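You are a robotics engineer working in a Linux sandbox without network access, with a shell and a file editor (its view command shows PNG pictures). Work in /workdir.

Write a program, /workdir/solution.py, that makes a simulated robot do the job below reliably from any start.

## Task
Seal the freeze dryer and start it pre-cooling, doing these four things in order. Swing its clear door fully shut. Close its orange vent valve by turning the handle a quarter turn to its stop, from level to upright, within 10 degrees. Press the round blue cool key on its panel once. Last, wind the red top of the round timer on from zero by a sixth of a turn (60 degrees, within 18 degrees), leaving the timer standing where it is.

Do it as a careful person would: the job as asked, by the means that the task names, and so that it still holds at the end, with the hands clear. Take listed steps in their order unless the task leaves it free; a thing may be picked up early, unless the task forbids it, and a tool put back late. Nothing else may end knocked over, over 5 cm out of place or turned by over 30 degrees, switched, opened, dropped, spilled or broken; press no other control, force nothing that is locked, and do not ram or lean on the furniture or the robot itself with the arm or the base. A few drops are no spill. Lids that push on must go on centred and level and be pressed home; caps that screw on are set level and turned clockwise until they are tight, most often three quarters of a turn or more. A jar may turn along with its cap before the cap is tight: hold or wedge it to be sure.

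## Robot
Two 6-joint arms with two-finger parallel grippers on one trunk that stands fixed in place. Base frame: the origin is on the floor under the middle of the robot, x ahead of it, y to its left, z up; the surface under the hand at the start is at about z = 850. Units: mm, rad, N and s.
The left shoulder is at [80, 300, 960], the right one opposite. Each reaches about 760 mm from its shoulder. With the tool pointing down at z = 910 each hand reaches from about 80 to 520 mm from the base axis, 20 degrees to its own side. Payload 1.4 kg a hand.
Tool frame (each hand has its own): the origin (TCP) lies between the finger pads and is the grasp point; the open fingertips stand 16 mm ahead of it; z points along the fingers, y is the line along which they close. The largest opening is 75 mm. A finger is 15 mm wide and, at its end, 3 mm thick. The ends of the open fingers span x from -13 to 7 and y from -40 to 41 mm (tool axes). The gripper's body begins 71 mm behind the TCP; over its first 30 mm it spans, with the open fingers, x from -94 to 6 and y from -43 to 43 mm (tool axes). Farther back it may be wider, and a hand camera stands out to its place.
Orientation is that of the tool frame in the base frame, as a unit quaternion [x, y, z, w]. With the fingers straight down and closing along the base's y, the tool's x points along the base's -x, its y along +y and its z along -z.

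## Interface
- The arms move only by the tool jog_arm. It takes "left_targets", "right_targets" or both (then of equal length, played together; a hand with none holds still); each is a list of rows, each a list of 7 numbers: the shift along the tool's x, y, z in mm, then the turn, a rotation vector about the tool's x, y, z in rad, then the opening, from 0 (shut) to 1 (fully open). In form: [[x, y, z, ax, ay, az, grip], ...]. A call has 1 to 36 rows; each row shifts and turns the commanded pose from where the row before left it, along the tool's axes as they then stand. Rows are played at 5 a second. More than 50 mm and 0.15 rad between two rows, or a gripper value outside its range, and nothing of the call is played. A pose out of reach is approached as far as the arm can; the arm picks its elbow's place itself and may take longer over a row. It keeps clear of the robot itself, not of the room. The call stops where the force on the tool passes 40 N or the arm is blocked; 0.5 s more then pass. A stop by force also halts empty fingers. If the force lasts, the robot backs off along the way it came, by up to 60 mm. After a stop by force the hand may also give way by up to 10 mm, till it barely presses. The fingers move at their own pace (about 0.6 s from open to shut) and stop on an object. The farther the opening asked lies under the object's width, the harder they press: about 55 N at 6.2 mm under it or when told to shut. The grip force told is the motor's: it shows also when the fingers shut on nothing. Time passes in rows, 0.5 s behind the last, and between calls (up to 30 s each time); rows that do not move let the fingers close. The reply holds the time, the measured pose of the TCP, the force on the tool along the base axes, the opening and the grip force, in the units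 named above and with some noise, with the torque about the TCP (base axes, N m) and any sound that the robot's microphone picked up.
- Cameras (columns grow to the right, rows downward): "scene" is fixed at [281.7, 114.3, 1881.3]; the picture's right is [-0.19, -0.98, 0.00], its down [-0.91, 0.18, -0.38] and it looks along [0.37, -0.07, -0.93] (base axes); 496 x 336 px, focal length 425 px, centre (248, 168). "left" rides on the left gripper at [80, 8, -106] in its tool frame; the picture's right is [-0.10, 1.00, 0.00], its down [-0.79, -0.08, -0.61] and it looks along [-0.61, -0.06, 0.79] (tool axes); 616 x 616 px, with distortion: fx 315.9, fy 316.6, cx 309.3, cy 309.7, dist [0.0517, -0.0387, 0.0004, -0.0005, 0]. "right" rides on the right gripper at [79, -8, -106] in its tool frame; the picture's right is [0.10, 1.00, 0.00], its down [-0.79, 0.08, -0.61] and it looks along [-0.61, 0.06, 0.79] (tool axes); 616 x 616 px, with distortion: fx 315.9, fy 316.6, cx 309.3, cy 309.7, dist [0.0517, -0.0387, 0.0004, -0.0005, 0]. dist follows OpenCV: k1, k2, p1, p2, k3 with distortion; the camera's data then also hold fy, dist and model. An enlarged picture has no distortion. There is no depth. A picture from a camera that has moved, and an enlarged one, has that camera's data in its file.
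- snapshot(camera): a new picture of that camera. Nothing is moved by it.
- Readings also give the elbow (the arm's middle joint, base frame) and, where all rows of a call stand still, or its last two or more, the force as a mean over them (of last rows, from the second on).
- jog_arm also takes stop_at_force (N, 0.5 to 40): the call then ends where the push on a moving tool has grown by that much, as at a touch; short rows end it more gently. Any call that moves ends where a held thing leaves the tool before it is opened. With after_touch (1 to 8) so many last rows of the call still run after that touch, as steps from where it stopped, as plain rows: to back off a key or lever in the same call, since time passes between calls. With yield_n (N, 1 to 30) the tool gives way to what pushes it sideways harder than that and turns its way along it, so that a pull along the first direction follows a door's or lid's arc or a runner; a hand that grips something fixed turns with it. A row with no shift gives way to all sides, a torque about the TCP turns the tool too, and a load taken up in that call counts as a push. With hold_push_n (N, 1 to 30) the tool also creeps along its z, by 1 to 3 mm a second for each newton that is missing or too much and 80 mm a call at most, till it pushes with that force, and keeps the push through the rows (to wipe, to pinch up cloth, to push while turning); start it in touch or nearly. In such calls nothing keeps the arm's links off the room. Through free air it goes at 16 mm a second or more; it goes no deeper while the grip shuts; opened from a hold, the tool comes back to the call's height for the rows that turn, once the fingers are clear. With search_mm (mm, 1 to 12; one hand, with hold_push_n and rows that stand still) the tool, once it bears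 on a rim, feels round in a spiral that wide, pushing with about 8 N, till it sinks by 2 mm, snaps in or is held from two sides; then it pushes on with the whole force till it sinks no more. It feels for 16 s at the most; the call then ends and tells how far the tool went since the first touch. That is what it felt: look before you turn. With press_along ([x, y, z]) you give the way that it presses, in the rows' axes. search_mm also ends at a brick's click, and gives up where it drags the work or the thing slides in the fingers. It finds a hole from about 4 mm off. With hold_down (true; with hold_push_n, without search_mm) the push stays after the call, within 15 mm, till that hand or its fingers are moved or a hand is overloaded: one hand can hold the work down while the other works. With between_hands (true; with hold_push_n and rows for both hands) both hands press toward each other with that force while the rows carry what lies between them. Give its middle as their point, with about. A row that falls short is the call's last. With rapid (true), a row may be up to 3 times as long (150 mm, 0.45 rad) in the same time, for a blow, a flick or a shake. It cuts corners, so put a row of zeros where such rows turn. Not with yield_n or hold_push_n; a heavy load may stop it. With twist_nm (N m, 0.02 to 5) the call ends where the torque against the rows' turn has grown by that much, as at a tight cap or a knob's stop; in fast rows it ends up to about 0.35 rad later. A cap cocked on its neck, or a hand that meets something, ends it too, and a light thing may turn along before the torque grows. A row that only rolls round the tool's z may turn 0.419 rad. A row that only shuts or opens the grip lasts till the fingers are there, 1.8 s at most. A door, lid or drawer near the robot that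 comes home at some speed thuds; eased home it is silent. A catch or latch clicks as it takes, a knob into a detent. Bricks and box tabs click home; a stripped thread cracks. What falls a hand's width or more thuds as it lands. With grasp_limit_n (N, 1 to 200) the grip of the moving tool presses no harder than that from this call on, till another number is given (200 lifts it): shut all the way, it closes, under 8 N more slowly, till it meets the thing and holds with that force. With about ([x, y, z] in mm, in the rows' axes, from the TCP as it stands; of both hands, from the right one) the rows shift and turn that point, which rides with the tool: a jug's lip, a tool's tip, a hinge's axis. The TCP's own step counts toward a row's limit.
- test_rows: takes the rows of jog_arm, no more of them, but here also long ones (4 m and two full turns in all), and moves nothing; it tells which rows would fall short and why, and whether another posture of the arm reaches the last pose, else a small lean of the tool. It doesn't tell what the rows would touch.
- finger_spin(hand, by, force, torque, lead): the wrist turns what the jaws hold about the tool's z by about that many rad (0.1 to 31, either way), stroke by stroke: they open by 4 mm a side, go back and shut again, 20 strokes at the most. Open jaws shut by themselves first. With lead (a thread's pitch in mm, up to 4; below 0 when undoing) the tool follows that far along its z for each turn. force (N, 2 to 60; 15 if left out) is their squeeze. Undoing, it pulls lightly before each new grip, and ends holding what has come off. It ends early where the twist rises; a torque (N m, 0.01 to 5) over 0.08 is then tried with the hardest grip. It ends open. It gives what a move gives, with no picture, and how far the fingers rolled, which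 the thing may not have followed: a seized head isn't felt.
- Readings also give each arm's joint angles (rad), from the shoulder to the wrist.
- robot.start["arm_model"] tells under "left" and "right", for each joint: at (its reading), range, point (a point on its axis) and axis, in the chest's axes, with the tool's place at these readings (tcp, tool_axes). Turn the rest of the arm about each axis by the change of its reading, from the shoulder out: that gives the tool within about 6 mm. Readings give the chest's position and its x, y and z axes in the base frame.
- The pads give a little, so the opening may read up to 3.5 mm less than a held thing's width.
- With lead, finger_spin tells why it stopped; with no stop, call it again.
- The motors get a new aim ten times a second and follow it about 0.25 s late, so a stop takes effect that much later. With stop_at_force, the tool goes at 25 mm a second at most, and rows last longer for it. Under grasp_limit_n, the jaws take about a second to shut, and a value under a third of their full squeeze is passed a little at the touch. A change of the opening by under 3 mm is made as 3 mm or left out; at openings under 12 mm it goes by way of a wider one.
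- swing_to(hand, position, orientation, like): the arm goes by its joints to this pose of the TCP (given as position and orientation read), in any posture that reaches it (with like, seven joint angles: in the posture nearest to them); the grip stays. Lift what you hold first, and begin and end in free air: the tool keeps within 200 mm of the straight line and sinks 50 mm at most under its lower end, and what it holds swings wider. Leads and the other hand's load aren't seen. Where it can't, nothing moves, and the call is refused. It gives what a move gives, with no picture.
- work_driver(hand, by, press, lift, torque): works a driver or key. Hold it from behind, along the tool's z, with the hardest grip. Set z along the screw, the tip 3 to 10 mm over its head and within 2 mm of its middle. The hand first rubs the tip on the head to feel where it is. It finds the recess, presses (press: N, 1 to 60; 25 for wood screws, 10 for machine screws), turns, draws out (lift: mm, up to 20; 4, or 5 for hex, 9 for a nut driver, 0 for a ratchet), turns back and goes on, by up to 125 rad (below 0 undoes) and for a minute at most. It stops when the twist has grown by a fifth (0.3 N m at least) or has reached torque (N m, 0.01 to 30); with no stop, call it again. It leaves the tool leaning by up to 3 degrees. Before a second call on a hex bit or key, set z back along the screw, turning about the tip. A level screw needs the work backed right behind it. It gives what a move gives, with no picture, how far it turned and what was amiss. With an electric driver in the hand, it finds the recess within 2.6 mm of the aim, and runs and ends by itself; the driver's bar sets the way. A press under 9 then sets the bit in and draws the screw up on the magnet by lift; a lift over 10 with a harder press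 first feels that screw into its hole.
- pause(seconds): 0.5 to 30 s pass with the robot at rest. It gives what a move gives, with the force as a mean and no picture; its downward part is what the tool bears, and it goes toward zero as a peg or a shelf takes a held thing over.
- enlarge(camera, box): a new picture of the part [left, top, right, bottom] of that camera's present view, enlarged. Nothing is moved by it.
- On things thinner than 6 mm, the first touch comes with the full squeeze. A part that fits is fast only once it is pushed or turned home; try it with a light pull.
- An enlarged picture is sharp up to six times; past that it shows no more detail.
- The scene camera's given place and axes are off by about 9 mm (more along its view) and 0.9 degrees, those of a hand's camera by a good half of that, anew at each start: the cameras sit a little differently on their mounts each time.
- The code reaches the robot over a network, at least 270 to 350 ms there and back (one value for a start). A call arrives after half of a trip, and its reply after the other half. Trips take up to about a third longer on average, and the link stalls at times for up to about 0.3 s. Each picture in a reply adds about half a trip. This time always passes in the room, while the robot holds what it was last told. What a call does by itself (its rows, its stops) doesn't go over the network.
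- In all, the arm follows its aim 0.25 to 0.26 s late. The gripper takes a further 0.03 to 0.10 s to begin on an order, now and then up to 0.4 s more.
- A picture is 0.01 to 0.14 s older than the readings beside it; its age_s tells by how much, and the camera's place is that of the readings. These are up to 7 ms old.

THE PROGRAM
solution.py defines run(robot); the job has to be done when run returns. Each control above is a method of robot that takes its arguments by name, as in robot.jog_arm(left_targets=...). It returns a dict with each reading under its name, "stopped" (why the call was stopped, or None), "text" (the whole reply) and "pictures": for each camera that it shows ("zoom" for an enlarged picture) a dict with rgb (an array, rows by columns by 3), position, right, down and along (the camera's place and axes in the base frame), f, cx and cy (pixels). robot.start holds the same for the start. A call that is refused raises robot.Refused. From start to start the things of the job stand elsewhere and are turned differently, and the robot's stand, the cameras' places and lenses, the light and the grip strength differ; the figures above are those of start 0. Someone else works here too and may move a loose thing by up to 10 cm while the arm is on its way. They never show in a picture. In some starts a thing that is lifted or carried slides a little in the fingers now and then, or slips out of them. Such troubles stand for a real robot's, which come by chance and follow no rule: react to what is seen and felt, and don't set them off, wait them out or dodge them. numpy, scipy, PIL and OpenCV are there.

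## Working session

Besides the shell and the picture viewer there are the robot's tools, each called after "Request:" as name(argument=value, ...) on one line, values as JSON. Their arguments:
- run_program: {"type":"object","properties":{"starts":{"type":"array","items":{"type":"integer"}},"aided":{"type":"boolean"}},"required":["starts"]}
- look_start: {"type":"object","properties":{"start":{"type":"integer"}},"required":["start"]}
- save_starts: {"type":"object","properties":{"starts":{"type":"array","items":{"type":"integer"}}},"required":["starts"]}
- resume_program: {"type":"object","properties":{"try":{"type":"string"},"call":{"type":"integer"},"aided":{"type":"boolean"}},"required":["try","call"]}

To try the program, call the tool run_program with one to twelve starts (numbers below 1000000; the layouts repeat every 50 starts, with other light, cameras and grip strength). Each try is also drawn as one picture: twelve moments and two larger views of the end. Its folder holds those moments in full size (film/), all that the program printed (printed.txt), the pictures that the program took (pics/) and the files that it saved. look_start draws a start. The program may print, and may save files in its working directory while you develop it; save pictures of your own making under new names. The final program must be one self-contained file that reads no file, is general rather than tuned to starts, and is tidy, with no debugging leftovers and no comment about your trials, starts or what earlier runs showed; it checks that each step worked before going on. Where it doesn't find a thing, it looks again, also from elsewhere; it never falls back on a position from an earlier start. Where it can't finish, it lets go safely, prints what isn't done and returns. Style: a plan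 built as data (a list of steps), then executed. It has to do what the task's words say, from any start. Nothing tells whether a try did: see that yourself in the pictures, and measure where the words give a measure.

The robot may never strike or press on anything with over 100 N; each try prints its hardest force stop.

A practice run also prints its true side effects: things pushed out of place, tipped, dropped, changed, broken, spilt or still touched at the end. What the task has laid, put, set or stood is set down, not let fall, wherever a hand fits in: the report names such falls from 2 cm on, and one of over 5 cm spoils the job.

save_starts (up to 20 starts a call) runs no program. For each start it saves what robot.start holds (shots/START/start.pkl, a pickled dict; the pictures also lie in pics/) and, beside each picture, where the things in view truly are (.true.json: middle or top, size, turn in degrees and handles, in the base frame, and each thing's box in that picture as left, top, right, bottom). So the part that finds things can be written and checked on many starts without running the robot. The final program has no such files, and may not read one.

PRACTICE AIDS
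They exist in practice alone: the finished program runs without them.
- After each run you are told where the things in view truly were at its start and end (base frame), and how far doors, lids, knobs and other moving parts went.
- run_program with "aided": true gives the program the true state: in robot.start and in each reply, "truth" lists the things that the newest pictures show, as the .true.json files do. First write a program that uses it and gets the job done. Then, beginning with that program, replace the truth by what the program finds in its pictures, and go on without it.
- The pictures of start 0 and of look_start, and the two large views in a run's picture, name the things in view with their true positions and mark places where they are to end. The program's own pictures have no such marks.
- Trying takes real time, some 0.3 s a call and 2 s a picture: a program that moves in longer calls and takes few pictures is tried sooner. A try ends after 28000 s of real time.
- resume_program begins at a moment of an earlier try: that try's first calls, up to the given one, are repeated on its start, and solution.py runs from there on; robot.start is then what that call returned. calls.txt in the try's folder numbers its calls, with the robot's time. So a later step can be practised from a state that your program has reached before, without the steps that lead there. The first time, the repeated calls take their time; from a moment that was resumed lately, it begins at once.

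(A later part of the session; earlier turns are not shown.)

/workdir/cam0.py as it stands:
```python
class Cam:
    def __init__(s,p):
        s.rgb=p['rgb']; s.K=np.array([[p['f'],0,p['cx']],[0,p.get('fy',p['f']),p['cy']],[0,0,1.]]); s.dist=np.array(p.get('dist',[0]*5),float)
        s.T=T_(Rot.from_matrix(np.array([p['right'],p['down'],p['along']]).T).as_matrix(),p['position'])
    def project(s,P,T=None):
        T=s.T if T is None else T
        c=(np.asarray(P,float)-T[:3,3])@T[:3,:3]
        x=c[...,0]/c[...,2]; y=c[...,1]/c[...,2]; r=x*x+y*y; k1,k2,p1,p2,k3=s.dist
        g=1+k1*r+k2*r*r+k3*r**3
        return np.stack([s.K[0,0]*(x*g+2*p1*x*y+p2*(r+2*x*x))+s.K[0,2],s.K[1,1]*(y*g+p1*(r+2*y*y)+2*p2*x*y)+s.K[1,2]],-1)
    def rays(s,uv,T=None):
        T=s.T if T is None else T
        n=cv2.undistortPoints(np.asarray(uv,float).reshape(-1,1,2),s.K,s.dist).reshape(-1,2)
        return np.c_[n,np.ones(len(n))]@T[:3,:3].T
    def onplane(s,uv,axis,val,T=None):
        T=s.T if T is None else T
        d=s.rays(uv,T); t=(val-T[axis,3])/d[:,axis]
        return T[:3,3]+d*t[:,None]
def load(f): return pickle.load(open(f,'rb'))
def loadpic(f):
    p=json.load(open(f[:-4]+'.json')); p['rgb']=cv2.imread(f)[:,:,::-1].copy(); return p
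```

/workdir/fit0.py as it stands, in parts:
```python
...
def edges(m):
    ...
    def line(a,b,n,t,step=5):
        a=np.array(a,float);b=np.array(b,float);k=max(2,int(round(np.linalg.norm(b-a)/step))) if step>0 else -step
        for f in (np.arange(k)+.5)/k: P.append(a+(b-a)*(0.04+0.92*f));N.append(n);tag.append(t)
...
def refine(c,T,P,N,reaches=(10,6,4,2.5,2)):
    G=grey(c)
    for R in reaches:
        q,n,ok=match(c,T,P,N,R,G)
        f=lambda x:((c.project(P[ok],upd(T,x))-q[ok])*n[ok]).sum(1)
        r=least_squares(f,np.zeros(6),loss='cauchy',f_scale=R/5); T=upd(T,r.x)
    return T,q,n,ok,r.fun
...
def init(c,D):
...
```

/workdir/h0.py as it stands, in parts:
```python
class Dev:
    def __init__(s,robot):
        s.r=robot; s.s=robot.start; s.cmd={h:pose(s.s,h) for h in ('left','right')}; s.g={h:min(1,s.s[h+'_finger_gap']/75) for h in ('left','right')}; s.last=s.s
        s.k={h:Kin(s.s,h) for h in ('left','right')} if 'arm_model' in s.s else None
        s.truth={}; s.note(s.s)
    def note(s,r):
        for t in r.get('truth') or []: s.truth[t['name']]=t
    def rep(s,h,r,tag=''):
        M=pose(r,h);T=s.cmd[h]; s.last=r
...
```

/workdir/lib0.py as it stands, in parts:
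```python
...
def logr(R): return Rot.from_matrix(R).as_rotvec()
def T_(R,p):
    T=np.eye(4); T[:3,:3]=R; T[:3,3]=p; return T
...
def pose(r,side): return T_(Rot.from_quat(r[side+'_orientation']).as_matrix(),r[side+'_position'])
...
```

Request:
run_program(starts=[0,3], aided=true)

```text
start 0: the program ran to its end; ended at 65 s after 54 calls; force stops 0; side effects: none; picture: runs/006_start0/film.png
truly, at the start (base frame, mm): freeze dryer door middle [700.0, 179.0, 1030.0], turned to 40.0 degrees (shut 0.0, open 115.0); vent valve middle [775.0, -100.0, 928.0], turned to 90.0 degrees (shut 0.0, open 90.0); cool key middle [796.0, -32.0, 1062.0], slid to -0.0 (shut 0.0, open 2.0); dial middle [657.0, 19.0, 898.0], turned to 0.0 degrees (shut 0.0, open 355.0); kitchen timer middle [657.0, 19.0, 867.0], turned -146.0 degrees; left cupboard door middle [429.0, 264.0, 460.0], turned to 0.0 degrees (shut 0.0, open 108.0)
truly, at the end (base frame, mm): freeze dryer door middle [700.0, 179.0, 1030.0], turned to 40.0 degrees (shut 0.0, open 115.0); vent valve middle [775.0, -100.0, 928.0], turned to 90.0 degrees (shut 0.0, open 90.0); cool key middle [796.0, -32.0, 1062.0], slid to -0.0 (shut 0.0, open 2.0); dial middle [657.0, 19.0, 898.0], turned to 0.0 degrees (shut 0.0, open 355.0); vacuum key middle [796.0, -94.0, 1062.0], slid to -0.0 (shut 0.0, open 2.0); kitchen timer middle [657.0, 19.0, 867.0], turned -146.0 degrees; freeze dryer power switch middle [793.0, -20.0, 920.0], turned to -11.0 degrees (shut 11.0, open -11.0); empty glass vial middle [930.0, -236.0, 874.0], turned -90.0 degrees; empty glass vial middle [930.0, -270.0, 874.0], turned -90.0 degrees; left cupboard door middle [429.0, 264.0, 460.0], turned to 0.0 degrees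 (shut 0.0, open 108.0); empty glass vial middle [930.0, -304.0, 874.0], turned -90.0 degrees
truly, parts that move: freeze dryer door turns from 0 (shut) to 115 (open) degrees: 40 at the start, 40 to 40 on the way, 40 at the end; vent valve turns from 0 (shut) to 90 (open) degrees: 90 at the start, 90 to 90 on the way, 90 at the end; cool key slides from 0 (shut) to 2 (open) mm: -0 at the start, -0 to -0 on the way, -0 at the end; dial turns from 0 (shut) to 355 (open) degrees: 0 at the start, 0 to 0 on the way, 0 at the end; left cupboard door turns from 0 (shut) to 108 (open) degrees: 0 at the start, 0 to 0 on the way, 0 at the end; vacuum key slides from 0 (shut) to 2 (open) mm: -0 at the start, -0 to -0 on the way, -0 at the end; freeze dryer power switch turns from 11 (shut) to -11 (open) degrees: -11 at the start, -11 to -11 on the way, -11 at the end
M [0.07, -0.09, -0.03] gap 75.0   16.5
 r p [ 648.5 -129.4 1030.7] err [-1.5  0.6  0.7] [ 0.3 -0.1 -0.3] F [-10.1, -2.5, -3.1] M [0.06, -0.08, -0.07] gap 75.0   18.3
 r p [ 601.9 -129.3 1024.4] err [ 1.9  0.7 -5.6] [-0.3  0.4  0.1] F [7.4, 1.4, 2.2] M [-0.01, 0.08, 0.07] gap 75.0   20.1
 r p [ 552.6 -129.5 1026.9] err [ 2.6  0.5 -3.1] [-0.2  0.3  0.3] F [5.8, 1.4, 0.8] M [-0.04, 0.03, 0.05] gap 75.0   21.8
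 r p [ 599.3 -130.5 1032.5] err [-0.7 -0.5  2.5] [ 0.3 -0.1 -0.3] F [-8.3, -1.7, -2.7] M [0.03, -0.07, -0.04] gap 75.0   23.5
 r p [ 597.4  -82.4 1029.4] err [-2.6 -2.4 -0.6] [ 0.1 -0.3  0.3] F [-5.3, -3.8, -2.8] M [0.0, -0.07, 0.07] gap 75.0   25.3
 r p [ 600.2 -128.8 1020.3] err [ 0.2  1.2 -9.7] [-0.1  0.9 -0.4] F [6.3, 2.2, 1.1] M [-0.04, 0.1, -0.05] gap 75.0   27.2
 r p [ 602.9 -179.4 1024.3] err [ 2.9  0.6 -5.7] [ 0.   0.8 -0.5] F [4.9, 1.6, 2.1] M [0.01, 0.05, -0.04] gap 75.0   29.1
 r p [ 599.4 -132.3 1028.1] err [-0.6 -2.3 -1.9] [-0.1  0.   0.3] F [-4.9, -1.4, -1.3] M [-0.01, 0.01, 0.1] gap 75.0   30.9
 r p [ 602.8 -130.9 1022.3] err [ 2.8 -0.9 -7.7] [ 0.1  1.1 -0.1] F [5.4, 1.0, -0.6] M [0.05, 0.09, 0.02] gap 75.0   33.0
 r p [ 600.5 -133.2 1034. ] err [ 0.5 -3.2  4. ] [-0.3 -0.6 -0.3] F [0.4, 1.2, 0.4] M [-0.07, -0.07, -0.01] gap 75.0   34.9
 r p [ 598.8 -130.9 1032.2] err [-1.2 -0.9  2.2] [-0.4 -0.3  0.1] F [-7.9, -3.2, -3.9] M [-0.04, -0.11, -0.01] gap 75.0   36.9
 r p [ 601.5 -129.5 1026.4] err [ 1.5  0.5 -3.6] [0.2 0.6 0.2] F [7.9, 1.8, 2.4] M [-0.04, 0.09, 0.04] gap 75.0   38.8
 r p [ 598.1 -130.  1033. ] err [-1.9  0.   3. ] [ 0.  -0.3 -0.3] F [1.0, 1.3, 0.7] M [0.0, 0.07, -0.11] gap 75.0   41.0
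 r p [ 601.1 -130.5 1023.7] err [ 1.1 -0.5 -6.3] [-0.4  0.6  0.3] F [1.9, -0.2, -1.0] M [0.0, -0.01, 0.08] gap 75.0   43.2
 r p [ 600.3 -131.2 1031.4] err [ 0.3 -1.2  1.4] [ 0.1 -0.6  0.3] F [-7.2, -3.1, -1.2] M [-0.01, -0.07, 0.08] gap 75.0   45.1
 r p [ 599.9 -127.  1024.8] err [-0.1  3.  -5.2] [-0.   0.6 -0.4] F [5.5, 1.7, -0.4] M [0.06, 0.0, -0.07] gap 75.0   47.1
 r p [ 601.7 -128.1 1022.8] err [ 1.7  1.9 -7.2] [-0.7  1.   0.1] F [5.1, 1.7, 0.2] M [-0.1, 0.07, -0.07] gap 75.0   50.5
 r p [ 600.3 -128.5 1035.3] err [0.3 1.5 5.3] [-0.3 -0.7  0. ] F [0.8, 0.4, 1.7] M [-0.08, 0.08, -0.03] gap 75.0   53.8
 r p [ 600.7 -131.5 1022.5] err [ 0.7 -1.5 -7.5] [-0.1  0.7 -0.3] F [-0.2, -0.5, -0.9] M [0.08, 0.05, 0.04] gap 75.0   60.8
 r p [ 600.5 -132.1 1036.6] err [ 0.5 -2.1  6.6] [ 0.6 -0.4 -0.1] F [1.4, 0.4, 1.1] M [0.02, 0.02, -0.01] gap 75.0   64.1

start 3: the program ran to its end; ended at 63 s after 54 calls; force stops 0; side effects: none; picture: runs/006_start3/film.png
truly, at the start (base frame, mm): freeze dryer door middle [650.0, 179.0, 1030.0], turned to 40.0 degrees (shut 0.0, open 115.0); vent valve middle [724.0, -100.0, 928.0], turned to 90.0 degrees (shut 0.0, open 90.0); cool key middle [746.0, -32.0, 1062.0], slid to -0.0 (shut 0.0, open 2.0); dial middle [561.0, -30.0, 898.0], turned to 0.0 degrees (shut 0.0, open 355.0); kitchen timer middle [561.0, -30.0, 867.0], turned -89.0 degrees; vacuum key middle [746.0, -94.0, 1062.0], slid to -0.0 (shut 0.0, open 2.0); freeze dryer power switch middle [743.0, -20.0, 920.0], turned to -11.0 degrees (shut 11.0, open -11.0)
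truly, at the end (base frame, mm): freeze dryer door middle [650.0, 179.0, 1030.0], turned to 40.0 degrees (shut 0.0, open 115.0); vent valve middle [724.0, -100.0, 928.0], turned to 90.0 degrees (shut 0.0, open 90.0); cool key middle [746.0, -32.0, 1062.0], slid to -0.0 (shut 0.0, open 2.0); dial middle [561.0, -30.0, 898.0], turned to 0.0 degrees (shut 0.0, open 355.0); vacuum key middle [746.0, -94.0, 1062.0], slid to -0.0 (shut 0.0, open 2.0); kitchen timer middle [561.0, -30.0, 867.0], turned -89.0 degrees; freeze dryer power switch middle [743.0, -20.0, 920.0], turned to -11.0 degrees (shut 11.0, open -11.0); empty glass vial middle [880.0, -236.0, 874.0], turned -90.0 degrees; empty glass vial middle [880.0, -270.0, 874.0], turned -90.0 degrees; empty glass vial middle [880.0, -304.0, 874.0], turned -90.0 degrees; empty glass vial middle [920.0, -236.0, 874.0], turned -90.0 degrees; empty vial tray middle [900.0, -270.0, 861.0], turned -90.0 degrees; empty glass vial middle [920.0, -270.0, 874.0], turned -90.0 degrees; empty glass vial middle [920.0, -304.0, 874.0], turned -90.0 degrees; sponge middle [890.0, -400.0, 866.0]
truly, parts that move: freeze dryer door turns from 0 (shut) to 115 (open) degrees: 40 at the start, 40 to 40 on the way, 40 at the end; vent valve turns from 0 (shut) to 90 (open) degrees: 90 at the start, 90 to 90 on the way, 90 at the end; cool key slides from 0 (shut) to 2 (open) mm: -0 at the start, -0 to -0 on the way, -0 at the end; dial turns from 0 (shut) to 355 (open) degrees: 0 at the start, 0 to 0 on the way, 0 at the end; vacuum key slides from 0 (shut) to 2 (open) mm: -0 at the start, -0 to -0 on the way, -0 at the end; freeze dryer power switch turns from 11 (shut) to -11 (open) degrees: -11 at the start, -11 to -11 on the way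, -11 at the end; spray bottle trigger turns from 0 (shut) to 20 (open) degrees: -0 at the start, -0 to -0 on the way, -0 at the end
05, -0.11, 0.05] gap 75.1   16.4
 r p [ 649.8 -129.3 1031.7] err [-0.2  0.7  1.7] [ 0.1 -0.4 -0.3] F [-10.0, -1.9, -2.5] M [0.04, -0.06, -0.06] gap 75.1   18.1
 r p [ 603.2 -130.8 1024.8] err [ 3.2 -0.8 -5.2] [-0.3  0.6  0.1] F [7.1, 1.8, 1.0] M [-0.01, 0.09, 0.07] gap 75.1   19.9
 r p [ 552.2 -131.4 1028. ] err [ 2.2 -1.4 -2. ] [-0.3  0.6  0.3] F [6.1, 2.1, 1.8] M [-0.05, 0.09, 0.08] gap 75.1   21.6
 r p [ 597.6 -129.2 1034.3] err [-2.4  0.8  4.3] [ 0.1 -0.4 -0.3] F [-10.1, -2.4, -3.6] M [0.02, -0.09, -0.05] gap 75.1   23.4
 r p [ 598.7  -81.2 1032.9] err [-1.3 -1.2  2.9] [ 0.1 -0.4  0.3] F [-5.9, -4.0, -2.5] M [0.02, -0.09, 0.12] gap 75.1   25.1
 r p [ 600.5 -129.3 1023.7] err [ 0.5  0.7 -6.3] [-0.5  1.1 -0.4] F [5.8, 2.9, 0.5] M [-0.02, 0.08, -0.11] gap 75.1   26.9
 r p [ 600.1 -178.5 1026.9] err [ 0.1  1.5 -3.1] [-0.3  0.9 -0.4] F [6.1, 2.5, 0.0] M [0.03, 0.04, -0.1] gap 75.1   28.7
 r p [ 596.9 -131.3 1030. ] err [-3.1 -1.3  0. ] [-0.1  0.   0.2] F [-7.2, -2.8, -1.5] M [0.06, -0.01, 0.08] gap 75.1   30.4
 r p [ 602.3 -130.5 1025.7] err [ 2.3 -0.5 -4.3] [-0.2  0.8 -0.2] F [6.7, 2.8, 1.5] M [0.01, 0.09, 0.05] gap 75.1   32.4
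 r p [ 599.4 -131.9 1034.5] err [-0.6 -1.9  4.5] [-0.1 -1.1 -0.2] F [-6.0, -1.2, -0.7] M [0.02, -0.11, 0.01] gap 75.1   34.3
 r p [ 598.5 -130.9 1033.3] err [-1.5 -0.9  3.3] [-0.3 -0.4  0.1] F [-8.4, -2.1, -3.9] M [-0.01, -0.12, -0.02] gap 75.1   36.3
 r p [ 600.7 -129.5 1026.6] err [ 0.7  0.5 -3.4] [0.1 0.6 0.1] F [6.1, 2.2, 1.0] M [0.02, 0.12, 0.01] gap 75.1   38.2
 r p [ 598.5 -129.7 1035.2] err [-1.5  0.3  5.2] [ 0.2 -0.8 -0.3] F [-7.7, -1.0, -2.6] M [0.02, -0.12, -0.08] gap 75.1   40.2
 r p [ 600.7 -131.  1021.3] err [ 0.7 -1.  -8.7] [-0.4  0.9  0.2] F [4.5, 2.3, 0.7] M [-0.03, 0.02, 0.1] gap 75.1   42.1
 r p [ 599.5 -132.2 1034.5] err [-0.5 -2.2  4.5] [ 0.3 -0.7  0.4] F [-6.3, -2.9, -2.3] M [0.07, -0.04, 0.02] gap 75.1   44.1
 r p [ 600.7 -127.9 1026.1] err [ 0.7  2.1 -3.9] [-0.3  0.4 -0. ] F [8.7, 4.0, 2.7] M [0.02, 0.12, -0.07] gap 75.1   46.0
 r p [ 601.5 -128.7 1023.2] err [ 1.5  1.3 -6.8] [-0.5  1.   0.1] F [5.9, 2.0, -1.1] M [-0.06, 0.04, -0.07] gap 75.1   49.4
 r p [ 600.5 -129.5 1035.8] err [0.5 0.5 5.8] [-0.3 -0.7 -0.1] F [1.6, 0.6, 2.0] M [-0.07, 0.12, 0.0] gap 75.1   52.7
 r p [ 599.8 -132.2 1018.8] err [ -0.2  -2.2 -11.2] [ 0.1  1.2 -0. ] F [0.6, -1.2, -2.5] M [0.08, 0.01, 0.04] gap 75.1   59.5
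 r p [ 600.  -131.6 1036.8] err [ 0.  -1.6  6.8] [ 0.6 -0.1 -0.2] F [0.8, -0.7, 1.5] M [0.02, 0.12, 0.03] gap 75.1   62.8
```

```bash
cd /workdir; sed -i "s/^class Dev:/LOG=open('log.txt','w') if __import__('os').environ.get('NOLOG') is None else None\ndef print(*a):\n    LOG.write(' '.join(map(str,a))+'\\\\n'); LOG.flush()\nclass Dev:/" h0.py; head -5 h0.py
cat > an1.py <<'E'
exec(open('lib0.py').read()+open('cam0.py').read()+open('fit0.py').read())
import glob,sys
m,_=load('ba.pkl'); P,N,tag=edges(m)
out={}
for run,x in (('006_start0',800),('006_start3',750)):
    D=T_(np.eye(3),[x,-32,1062]); out[run]=[]
    for f in sorted(glob.glob(f'runs/{run}/s??_*.pkl')):
        o=load(f); c=Cam(o['pic']); T=init(c,D)
        T,q,n,ok,res=refine(c,T,P,N,(24,16,12,8,6,4,3,2))
        W=D@T; out[run].append((f,W,c.T,o['read']))
        print(f[-14:-4].rjust(12),(W[:3,3]-c.T[:3,3]).round(1),np.degrees(logr(W[:3,:3]@c.T[:3,:3].T)).round(1), 'tcp', ((W-c.T)@[0,-14,132,1]).round(1)[:3],(np.abs(res)<0.7).sum(),np.array(o['read']['right_joint angles'])[[0,1,3,4,5,6]])
pickle.dump(out,open('an1.pkl','wb'))
E
python3 an1.py
```

```text
LOG=open('log.txt','w') if __import__('os').environ.get('NOLOG') is None else None
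def print(*a):
    LOG.write(' '.join(map(str,a))+'\n'); LOG.flush()
class Dev:
    def __init__(s,robot):
  /s00_first [-2.6 -1.7 12. ] [-1.1 -7.5  0.1] tcp [-5.7 -1.  27.4] 267 [0.32 0.37 1.56 0.07 1.62 0.03]
  /s01_again [-2.7 -1.5 12. ] [-1.1 -7.5  0.1] tcp [-5.8 -0.9 27.4] 267 [0.32 0.37 1.56 0.07 1.62 0.03]
  0/s02_wait [-2.7 -1.7 12.1] [-1.1 -7.5  0.1] tcp [-5.7 -1.  27.5] 261 [0.32 0.37 1.56 0.07 1.62 0.03]
  rt0/s03_up [-4.3  0.9 11.4] [-1.1 -7.5 -0.2] tcp [-7.1  0.8 27. ] 259 [0.31 0.38 1.38 0.26 1.62 0.03]
  s04_fromup [-2.4 -1.9 12.1] [-1.  -7.5  0.2] tcp [-5.7 -1.1 27.7] 271 [0.32 0.37 1.55 0.07 1.62 0.03]
  0/s05_down [-2.3 -2.  12.6] [-1.1 -7.5  0.3] tcp [-5.7 -0.8 28. ] 259 [ 0.32  0.41  1.7  -0.12  1.62  0.03]
  6_fromdown [-2.5 -0.4 11.1] [-1.1 -7.5  0.4] tcp [-5.5  0.9 26.6] 268 [0.31 0.39 1.58 0.05 1.62 0.03]
  t0/s07_fwd [-3.5  0.2 12.3] [-1.3 -7.5  0.3] tcp [-6.8  1.4 27.5] 257 [0.29 0.56 1.29 0.15 1.6  0.02]
  08_fromfwd [-2.  -2.  11.6] [-1.1 -7.5  0.3] tcp [-5.  -0.9 27.1] 257 [0.32 0.39 1.57 0.06 1.62 0.02]
  0/s09_back [-2.7 -0.6 11.1] [-0.9 -7.6  0.1] tcp [-5.7  0.1 26.9] 254 [0.36 0.21 1.79 0.01 1.65 0.04]
  0_fromback [-3.2 -0.  11.7] [-1.  -7.5  0.3] tcp [-6.5  1.1 27.3] 271 [0.32 0.37 1.57 0.06 1.62 0.03]
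  0/s11_left [-3.1 -1.3 11.7] [-0.7 -7.3  0.4] tcp [-6.4 -0.1 27.1] 242 [0.42 0.43 1.5  0.08 1.71 0.06]
  2_fromleft [-2.9 -0.2 11.3] [-1.1 -7.5  0.4] tcp [-5.8  1.  26.8] 253 [0.32 0.39 1.57 0.06 1.63 0.03]
  /s13_right [-2.6 -0.7 12.4] [-1.7 -7.5  0.2] tcp [-5.4  0.3 27.5] 253 [ 0.21  0.35  1.62  0.05  1.53 -0.02]
  _fromright [-2.4 -2.3 12.1] [-1.1 -7.5  0.2] tcp [-5.5 -1.4 27.4] 275 [0.31 0.37 1.58 0.06 1.61 0.02]
  rt0/s15_pu [-4.5 -4.4 18.3] [-1.  -7.2 -0.3] tcp [-11.1  -4.1  32.1] 258 [ 0.32  0.34  1.87 -0.45  1.63  0.02]
  s16_frompu [-3.1 -0.7 12. ] [-1.1 -7.6  0.1] tcp [-6.3 -0.  27.5] 263 [0.31 0.37 1.57 0.06 1.62 0.02]
  rt0/s17_pd [-2.2  1.4  4.9] [-1.1 -7.6  0.9] tcp [-1.3  3.1 20.7] 243 [0.32 0.55 1.12 0.6  1.62 0.03]
  s18_frompd [-2.3 -0.8 11.3] [-1.1 -7.5  0.3] tcp [-5.4  0.3 26.8] 258 [0.32 0.39 1.56 0.07 1.62 0.03]
  rt0/s19_yl [ 0.2  3.  12.9] [-1.2 -8.2  0.2] tcp [-3.3  3.8 26. ] 241 [ 0.22  0.4   1.52  0.11  1.22 -0.17]
  s20_fromyl [-2.1 -1.7 11.2] [-1.1 -7.5  0.2] tcp [-5.  -0.8 26.6] 266 [0.32 0.39 1.57 0.06 1.62 0.02]
  rt0/s21_yr [-6.8 -2.8 10.7] [-0.8 -6.6  0.2] tcp [-9.6 -2.  25.7] 244 [0.41 0.42 1.49 0.13 2.02 0.22]
  s22_fromyr [-3.1  0.7 12. ] [-1.1 -7.4  0.4] tcp [-6.1  2.  27.3] 253 [0.33 0.39 1.57 0.07 1.63 0.03]
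  s23_roll45 [-8.3 -2.6  8.5] [-1.5 -7.6 -0.6] tcp [-13.7  -2.9  25.6] 248 [ 0.25  0.35  1.9  -0.49  1.56  0.78]
  s24_roll90 [-20.2   5.5   4. ] [-1.6 -7.6 -1.6] tcp [-21.    1.9  21.8] 256 [ 0.22  0.36  2.   -0.62  1.53  1.55]
  25_roll-45 [-12.9   2.1  24.4] [-0.6 -6.9 -0.5] tcp [-15.6   1.6  35.6] 260 [ 0.39  0.36  1.9  -0.5   1.71 -0.76]
  26_roll-90 [-28.    9.3  27.8] [-0.6 -6.4 -1.2] tcp [-23.7   7.2  37. ] 246 [ 0.43  0.38  1.97 -0.61  1.73 -1.53]
  /s00_first [0.7 4.4 3.3] [-1.1 -1.  -1. ] tcp [1.1 2.6 4.8] 246 [0.31 0.37 1.55 0.08 1.62 0.02]
  /s01_again [0.7 4.3 3.3] [-1.1 -1.  -1. ] tcp [1.1 2.6 4.8] 246 [0.31 0.37 1.55 0.08 1.62 0.02]
  3/s02_wait [0.7 4.5 3.3] [-1.1 -1.  -1. ] tcp [1.1 2.7 4.8] 244 [0.31 0.37 1.55 0.08 1.62 0.02]
  rt3/s03_up [-1.3  6.3  3.8] [-1.1 -0.9 -1.4] tcp [-0.6  3.7  5. ] 243 [0.31 0.37 1.38 0.26 1.62 0.02]
  s04_fromup [0.7 5.  3.1] [-1.1 -1.  -1. ] tcp [1.1 3.2 4.6] 243 [0.31 0.37 1.55 0.08 1.62 0.02]
  3/s05_down [2.2 3.1 4.8] [-1.2 -0.7 -0.6] tcp [2.4 2.2 5.6] 219 [ 0.32  0.41  1.7  -0.11  1.62  0.02]
  6_fromdown [1.4 4.4 2.6] [-1.1 -1.  -0.8] tcp [1.8 2.9 3.9] 237 [0.32 0.39 1.58 0.05 1.62 0.02]
  t3/s07_fwd [0.3 7.2 3.2] [-1.1 -0.9 -0.7] tcp [0.5 6.  4.3] 206 [0.29 0.57 1.29 0.15 1.6  0.01]
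  08_fromfwd [1.2 4.7 2.8] [-1.2 -0.9 -0.9] tcp [1.5 3.1 4. ] 238 [0.31 0.4  1.55 0.07 1.62 0.02]
  3/s09_back [1.  4.  2.9] [-1.1 -1.1 -0.8] tcp [1.3 2.5 4.5] 263 [0.35 0.21 1.78 0.02 1.65 0.04]
  0_fromback [-0.   6.4  3.2] [-1.1 -1.  -0.7] tcp [0.2 5.1 4.7] 250 [0.32 0.36 1.58 0.06 1.63 0.03]
  3/s11_left [-0.1  5.   3.1] [-1.2 -1.  -0.8] tcp [0.2 3.7 4.5] 235 [0.42 0.44 1.48 0.09 1.71 0.07]
  2_fromleft [0.5 6.4 2.7] [-1.2 -0.9 -0.7] tcp [0.8 5.1 4. ] 243 [0.32 0.39 1.56 0.08 1.63 0.03]Traceback (most recent call last):
  File "/workdir/an1.py", line 8, in <module>
    o=load(f); c=Cam(o['pic']); T=init(c,D)
                                  ~~~~^^^^^
  File "<string>", line 125, in init
TypeError: 'NoneType' object is not subscriptable
```

```bash
cd /workdir; python3 - <<'E'
exec(open('lib0.py').read()+open('cam0.py').read()+open('fit0.py').read())
ims=[]
for n,ax in (('side_shut',0),('front_open',1)):
    o=load(f'runs/004_start0/{n}.pkl'); c=Cam(o['pic']); H=pose(o['read'],'right')
    a=np.arange(-160,160,1/2.5); zs=np.arange(-300,80,1/2.5)
    A,Z=np.meshgrid(a,zs); L=np.zeros(A.shape+(3,)); L[...,ax]=A; L[...,2]=Z
    if ax==1: L[...,0]=0
    uv=c.project(L@H[:3,:3].T+H[:3,3]).astype(np.float32)
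    im=cv2.remap(c.rgb,uv[...,0],uv[...,1],cv2.INTER_CUBIC); im=(255*(im/255.)**0.6).astype(np.uint8)
    for y in range(-140,160,20): cv2.putText(im,str(y),(int((y+160)*2.5)-10,12),0,0.4,(255,0,0)); cv2.line(im,(int((y+160)*2.5),14),(int((y+160)*2.5),950),(255,120,120))
    for z in range(-280,80,20): cv2.putText(im,str(z),(0,int((z+300)*2.5)),0,0.4,(255,0,0)); cv2.line(im,(35,int((z+300)*2.5)),(800,int((z+300)*2.5)),(255,120,120))
    ims.append(im)
cv2.imwrite('v/a.png',np.hstack(ims)[:,:,::-1])
E
```

```text
(no output)
```

View /workdir/v/a.png

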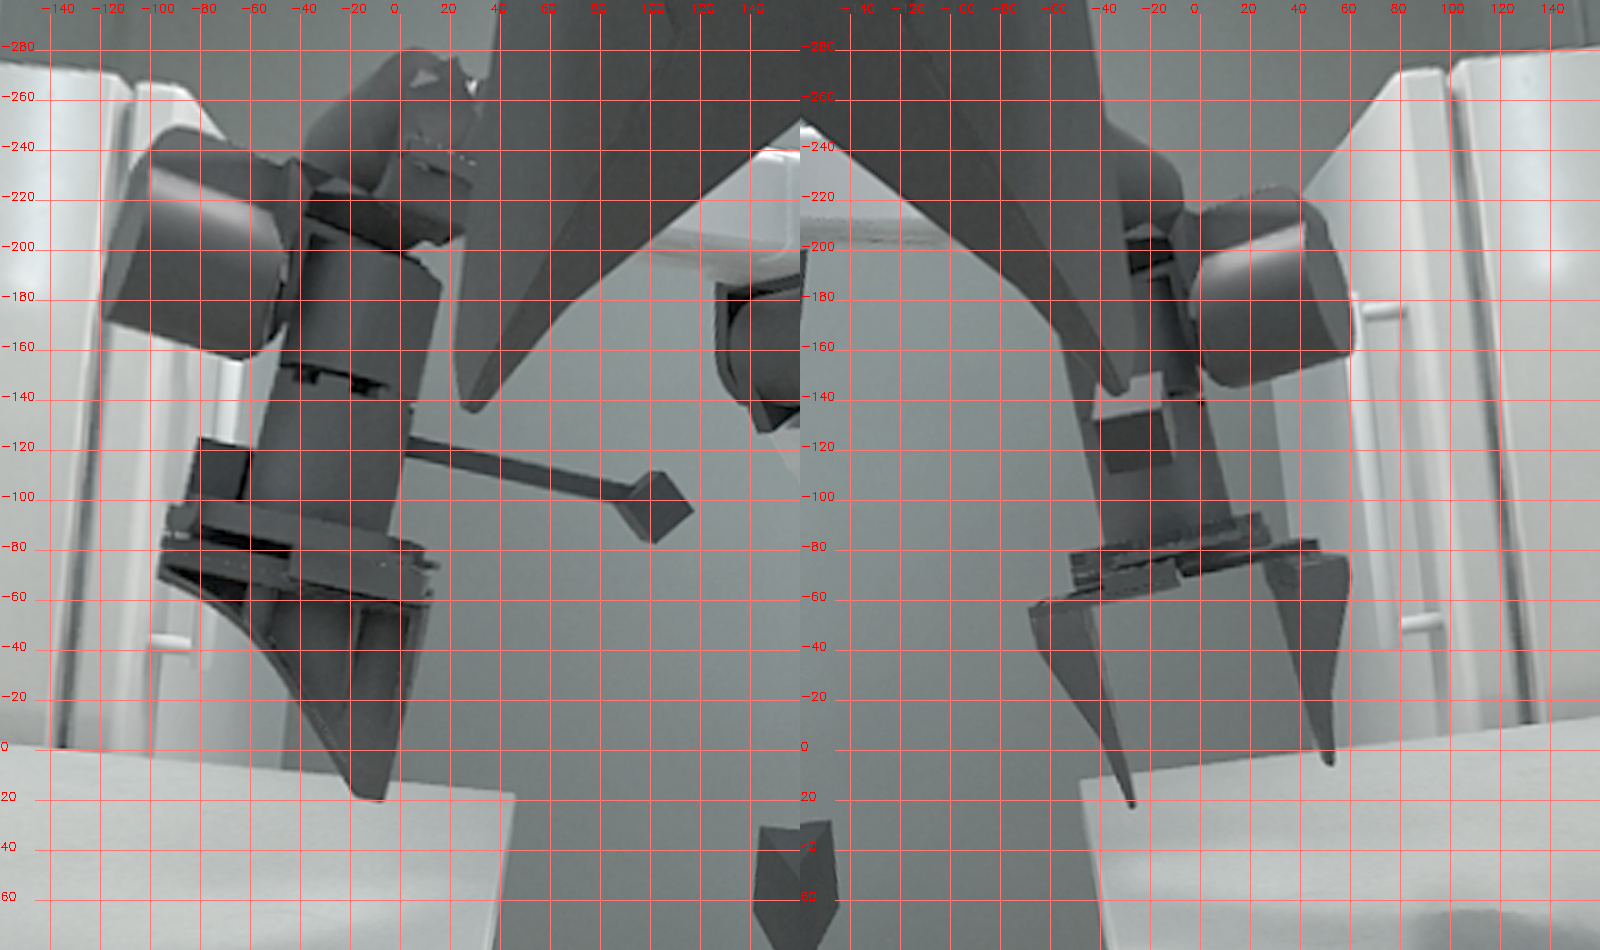

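```bash
cd /workdir; cat > an2.py <<'E'
exec(open('lib0.py').read()+open('cam0.py').read()+open('fit0.py').read())
tiles=[]
for s in range(20):
    d=load(f'shots/{s}/start.pkl')
    for h in ('left','right'):
        c=Cam(d['pictures'][h]); M=np.linalg.inv(pose(d,h))@c.T
        if s<6: print(s,h,M[:3,3],M[:3,2],c.K[0,0],c.K[:2,2],c.dist,d[h+'_finger_gap'])
        if s<10:
          for sg in (-1,1):
            u=c.project([6,sg*39,16],M); x,y=u.round().astype(int)
            t=cv2.resize(c.rgb[y-20:y+40,x-25:x+25],None,fx=4,fy=4,interpolation=cv2.INTER_CUBIC); cv2.circle(t,(100,80),2,(255,0,0),-1); tiles.append(t)
cv2.imwrite('v/a.png',np.vstack([np.hstack(tiles[i:i+8]) for i in range(0,40,8)])[:,:,::-1])
E
python3 an2.py
```

```text
0 left [  79.13    7.97 -105.41] [-0.61 -0.06  0.79] 315.9 [309.3 309.7] [ 0.05 -0.04  0.   -0.    0.  ] 75.0
0 right [  79.67   -6.7  -105.85] [-0.61  0.06  0.79] 315.9 [309.3 309.7] [ 0.05 -0.04  0.   -0.    0.  ] 75.0
1 left [  79.51    8.32 -105.45] [-0.61 -0.06  0.79] 315.9 [309.3 309.7] [ 0.05 -0.04  0.   -0.    0.  ] 74.9
1 right [  80.8    -7.91 -106.26] [-0.61  0.06  0.79] 315.9 [309.3 309.7] [ 0.05 -0.04  0.   -0.    0.  ] 74.9
2 left [  79.51    7.3  -105.71] [-0.61 -0.06  0.79] 315.9 [309.3 309.7] [ 0.05 -0.04  0.   -0.    0.  ] 75.0
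2 right [  78.86   -8.23 -106.11] [-0.61  0.06  0.79] 315.9 [309.3 309.7] [ 0.05 -0.04  0.   -0.    0.  ] 75.0
3 left [  79.12    7.6  -105.26] [-0.61 -0.06  0.79] 315.9 [309.3 309.7] [ 0.05 -0.04  0.   -0.    0.  ] 75.1
3 right [  78.7    -6.85 -106.25] [-0.61  0.06  0.79] 315.9 [309.3 309.7] [ 0.05 -0.04  0.   -0.    0.  ] 75.1
4 left [  79.85    7.63 -105.37] [-0.61 -0.06  0.79] 315.9 [309.3 309.7] [ 0.05 -0.04  0.   -0.    0.  ] 75.0
4 right [  79.69   -9.18 -105.85] [-0.61  0.06  0.79] 315.9 [309.3 309.7] [ 0.05 -0.04  0.   -0.    0.  ] 75.0
5 left [  79.48    7.97 -105.41] [-0.61 -0.06  0.79] 315.9 [309.3 309.7] [ 0.05 -0.04  0.   -0.    0.  ] 75.1
5 right [  80.13   -6.79 -105.99] [-0.61  0.06  0.79] 315.9 [309.3 309.7] [ 0.05 -0.04  0.   -0.    0.  ] 75.1
```

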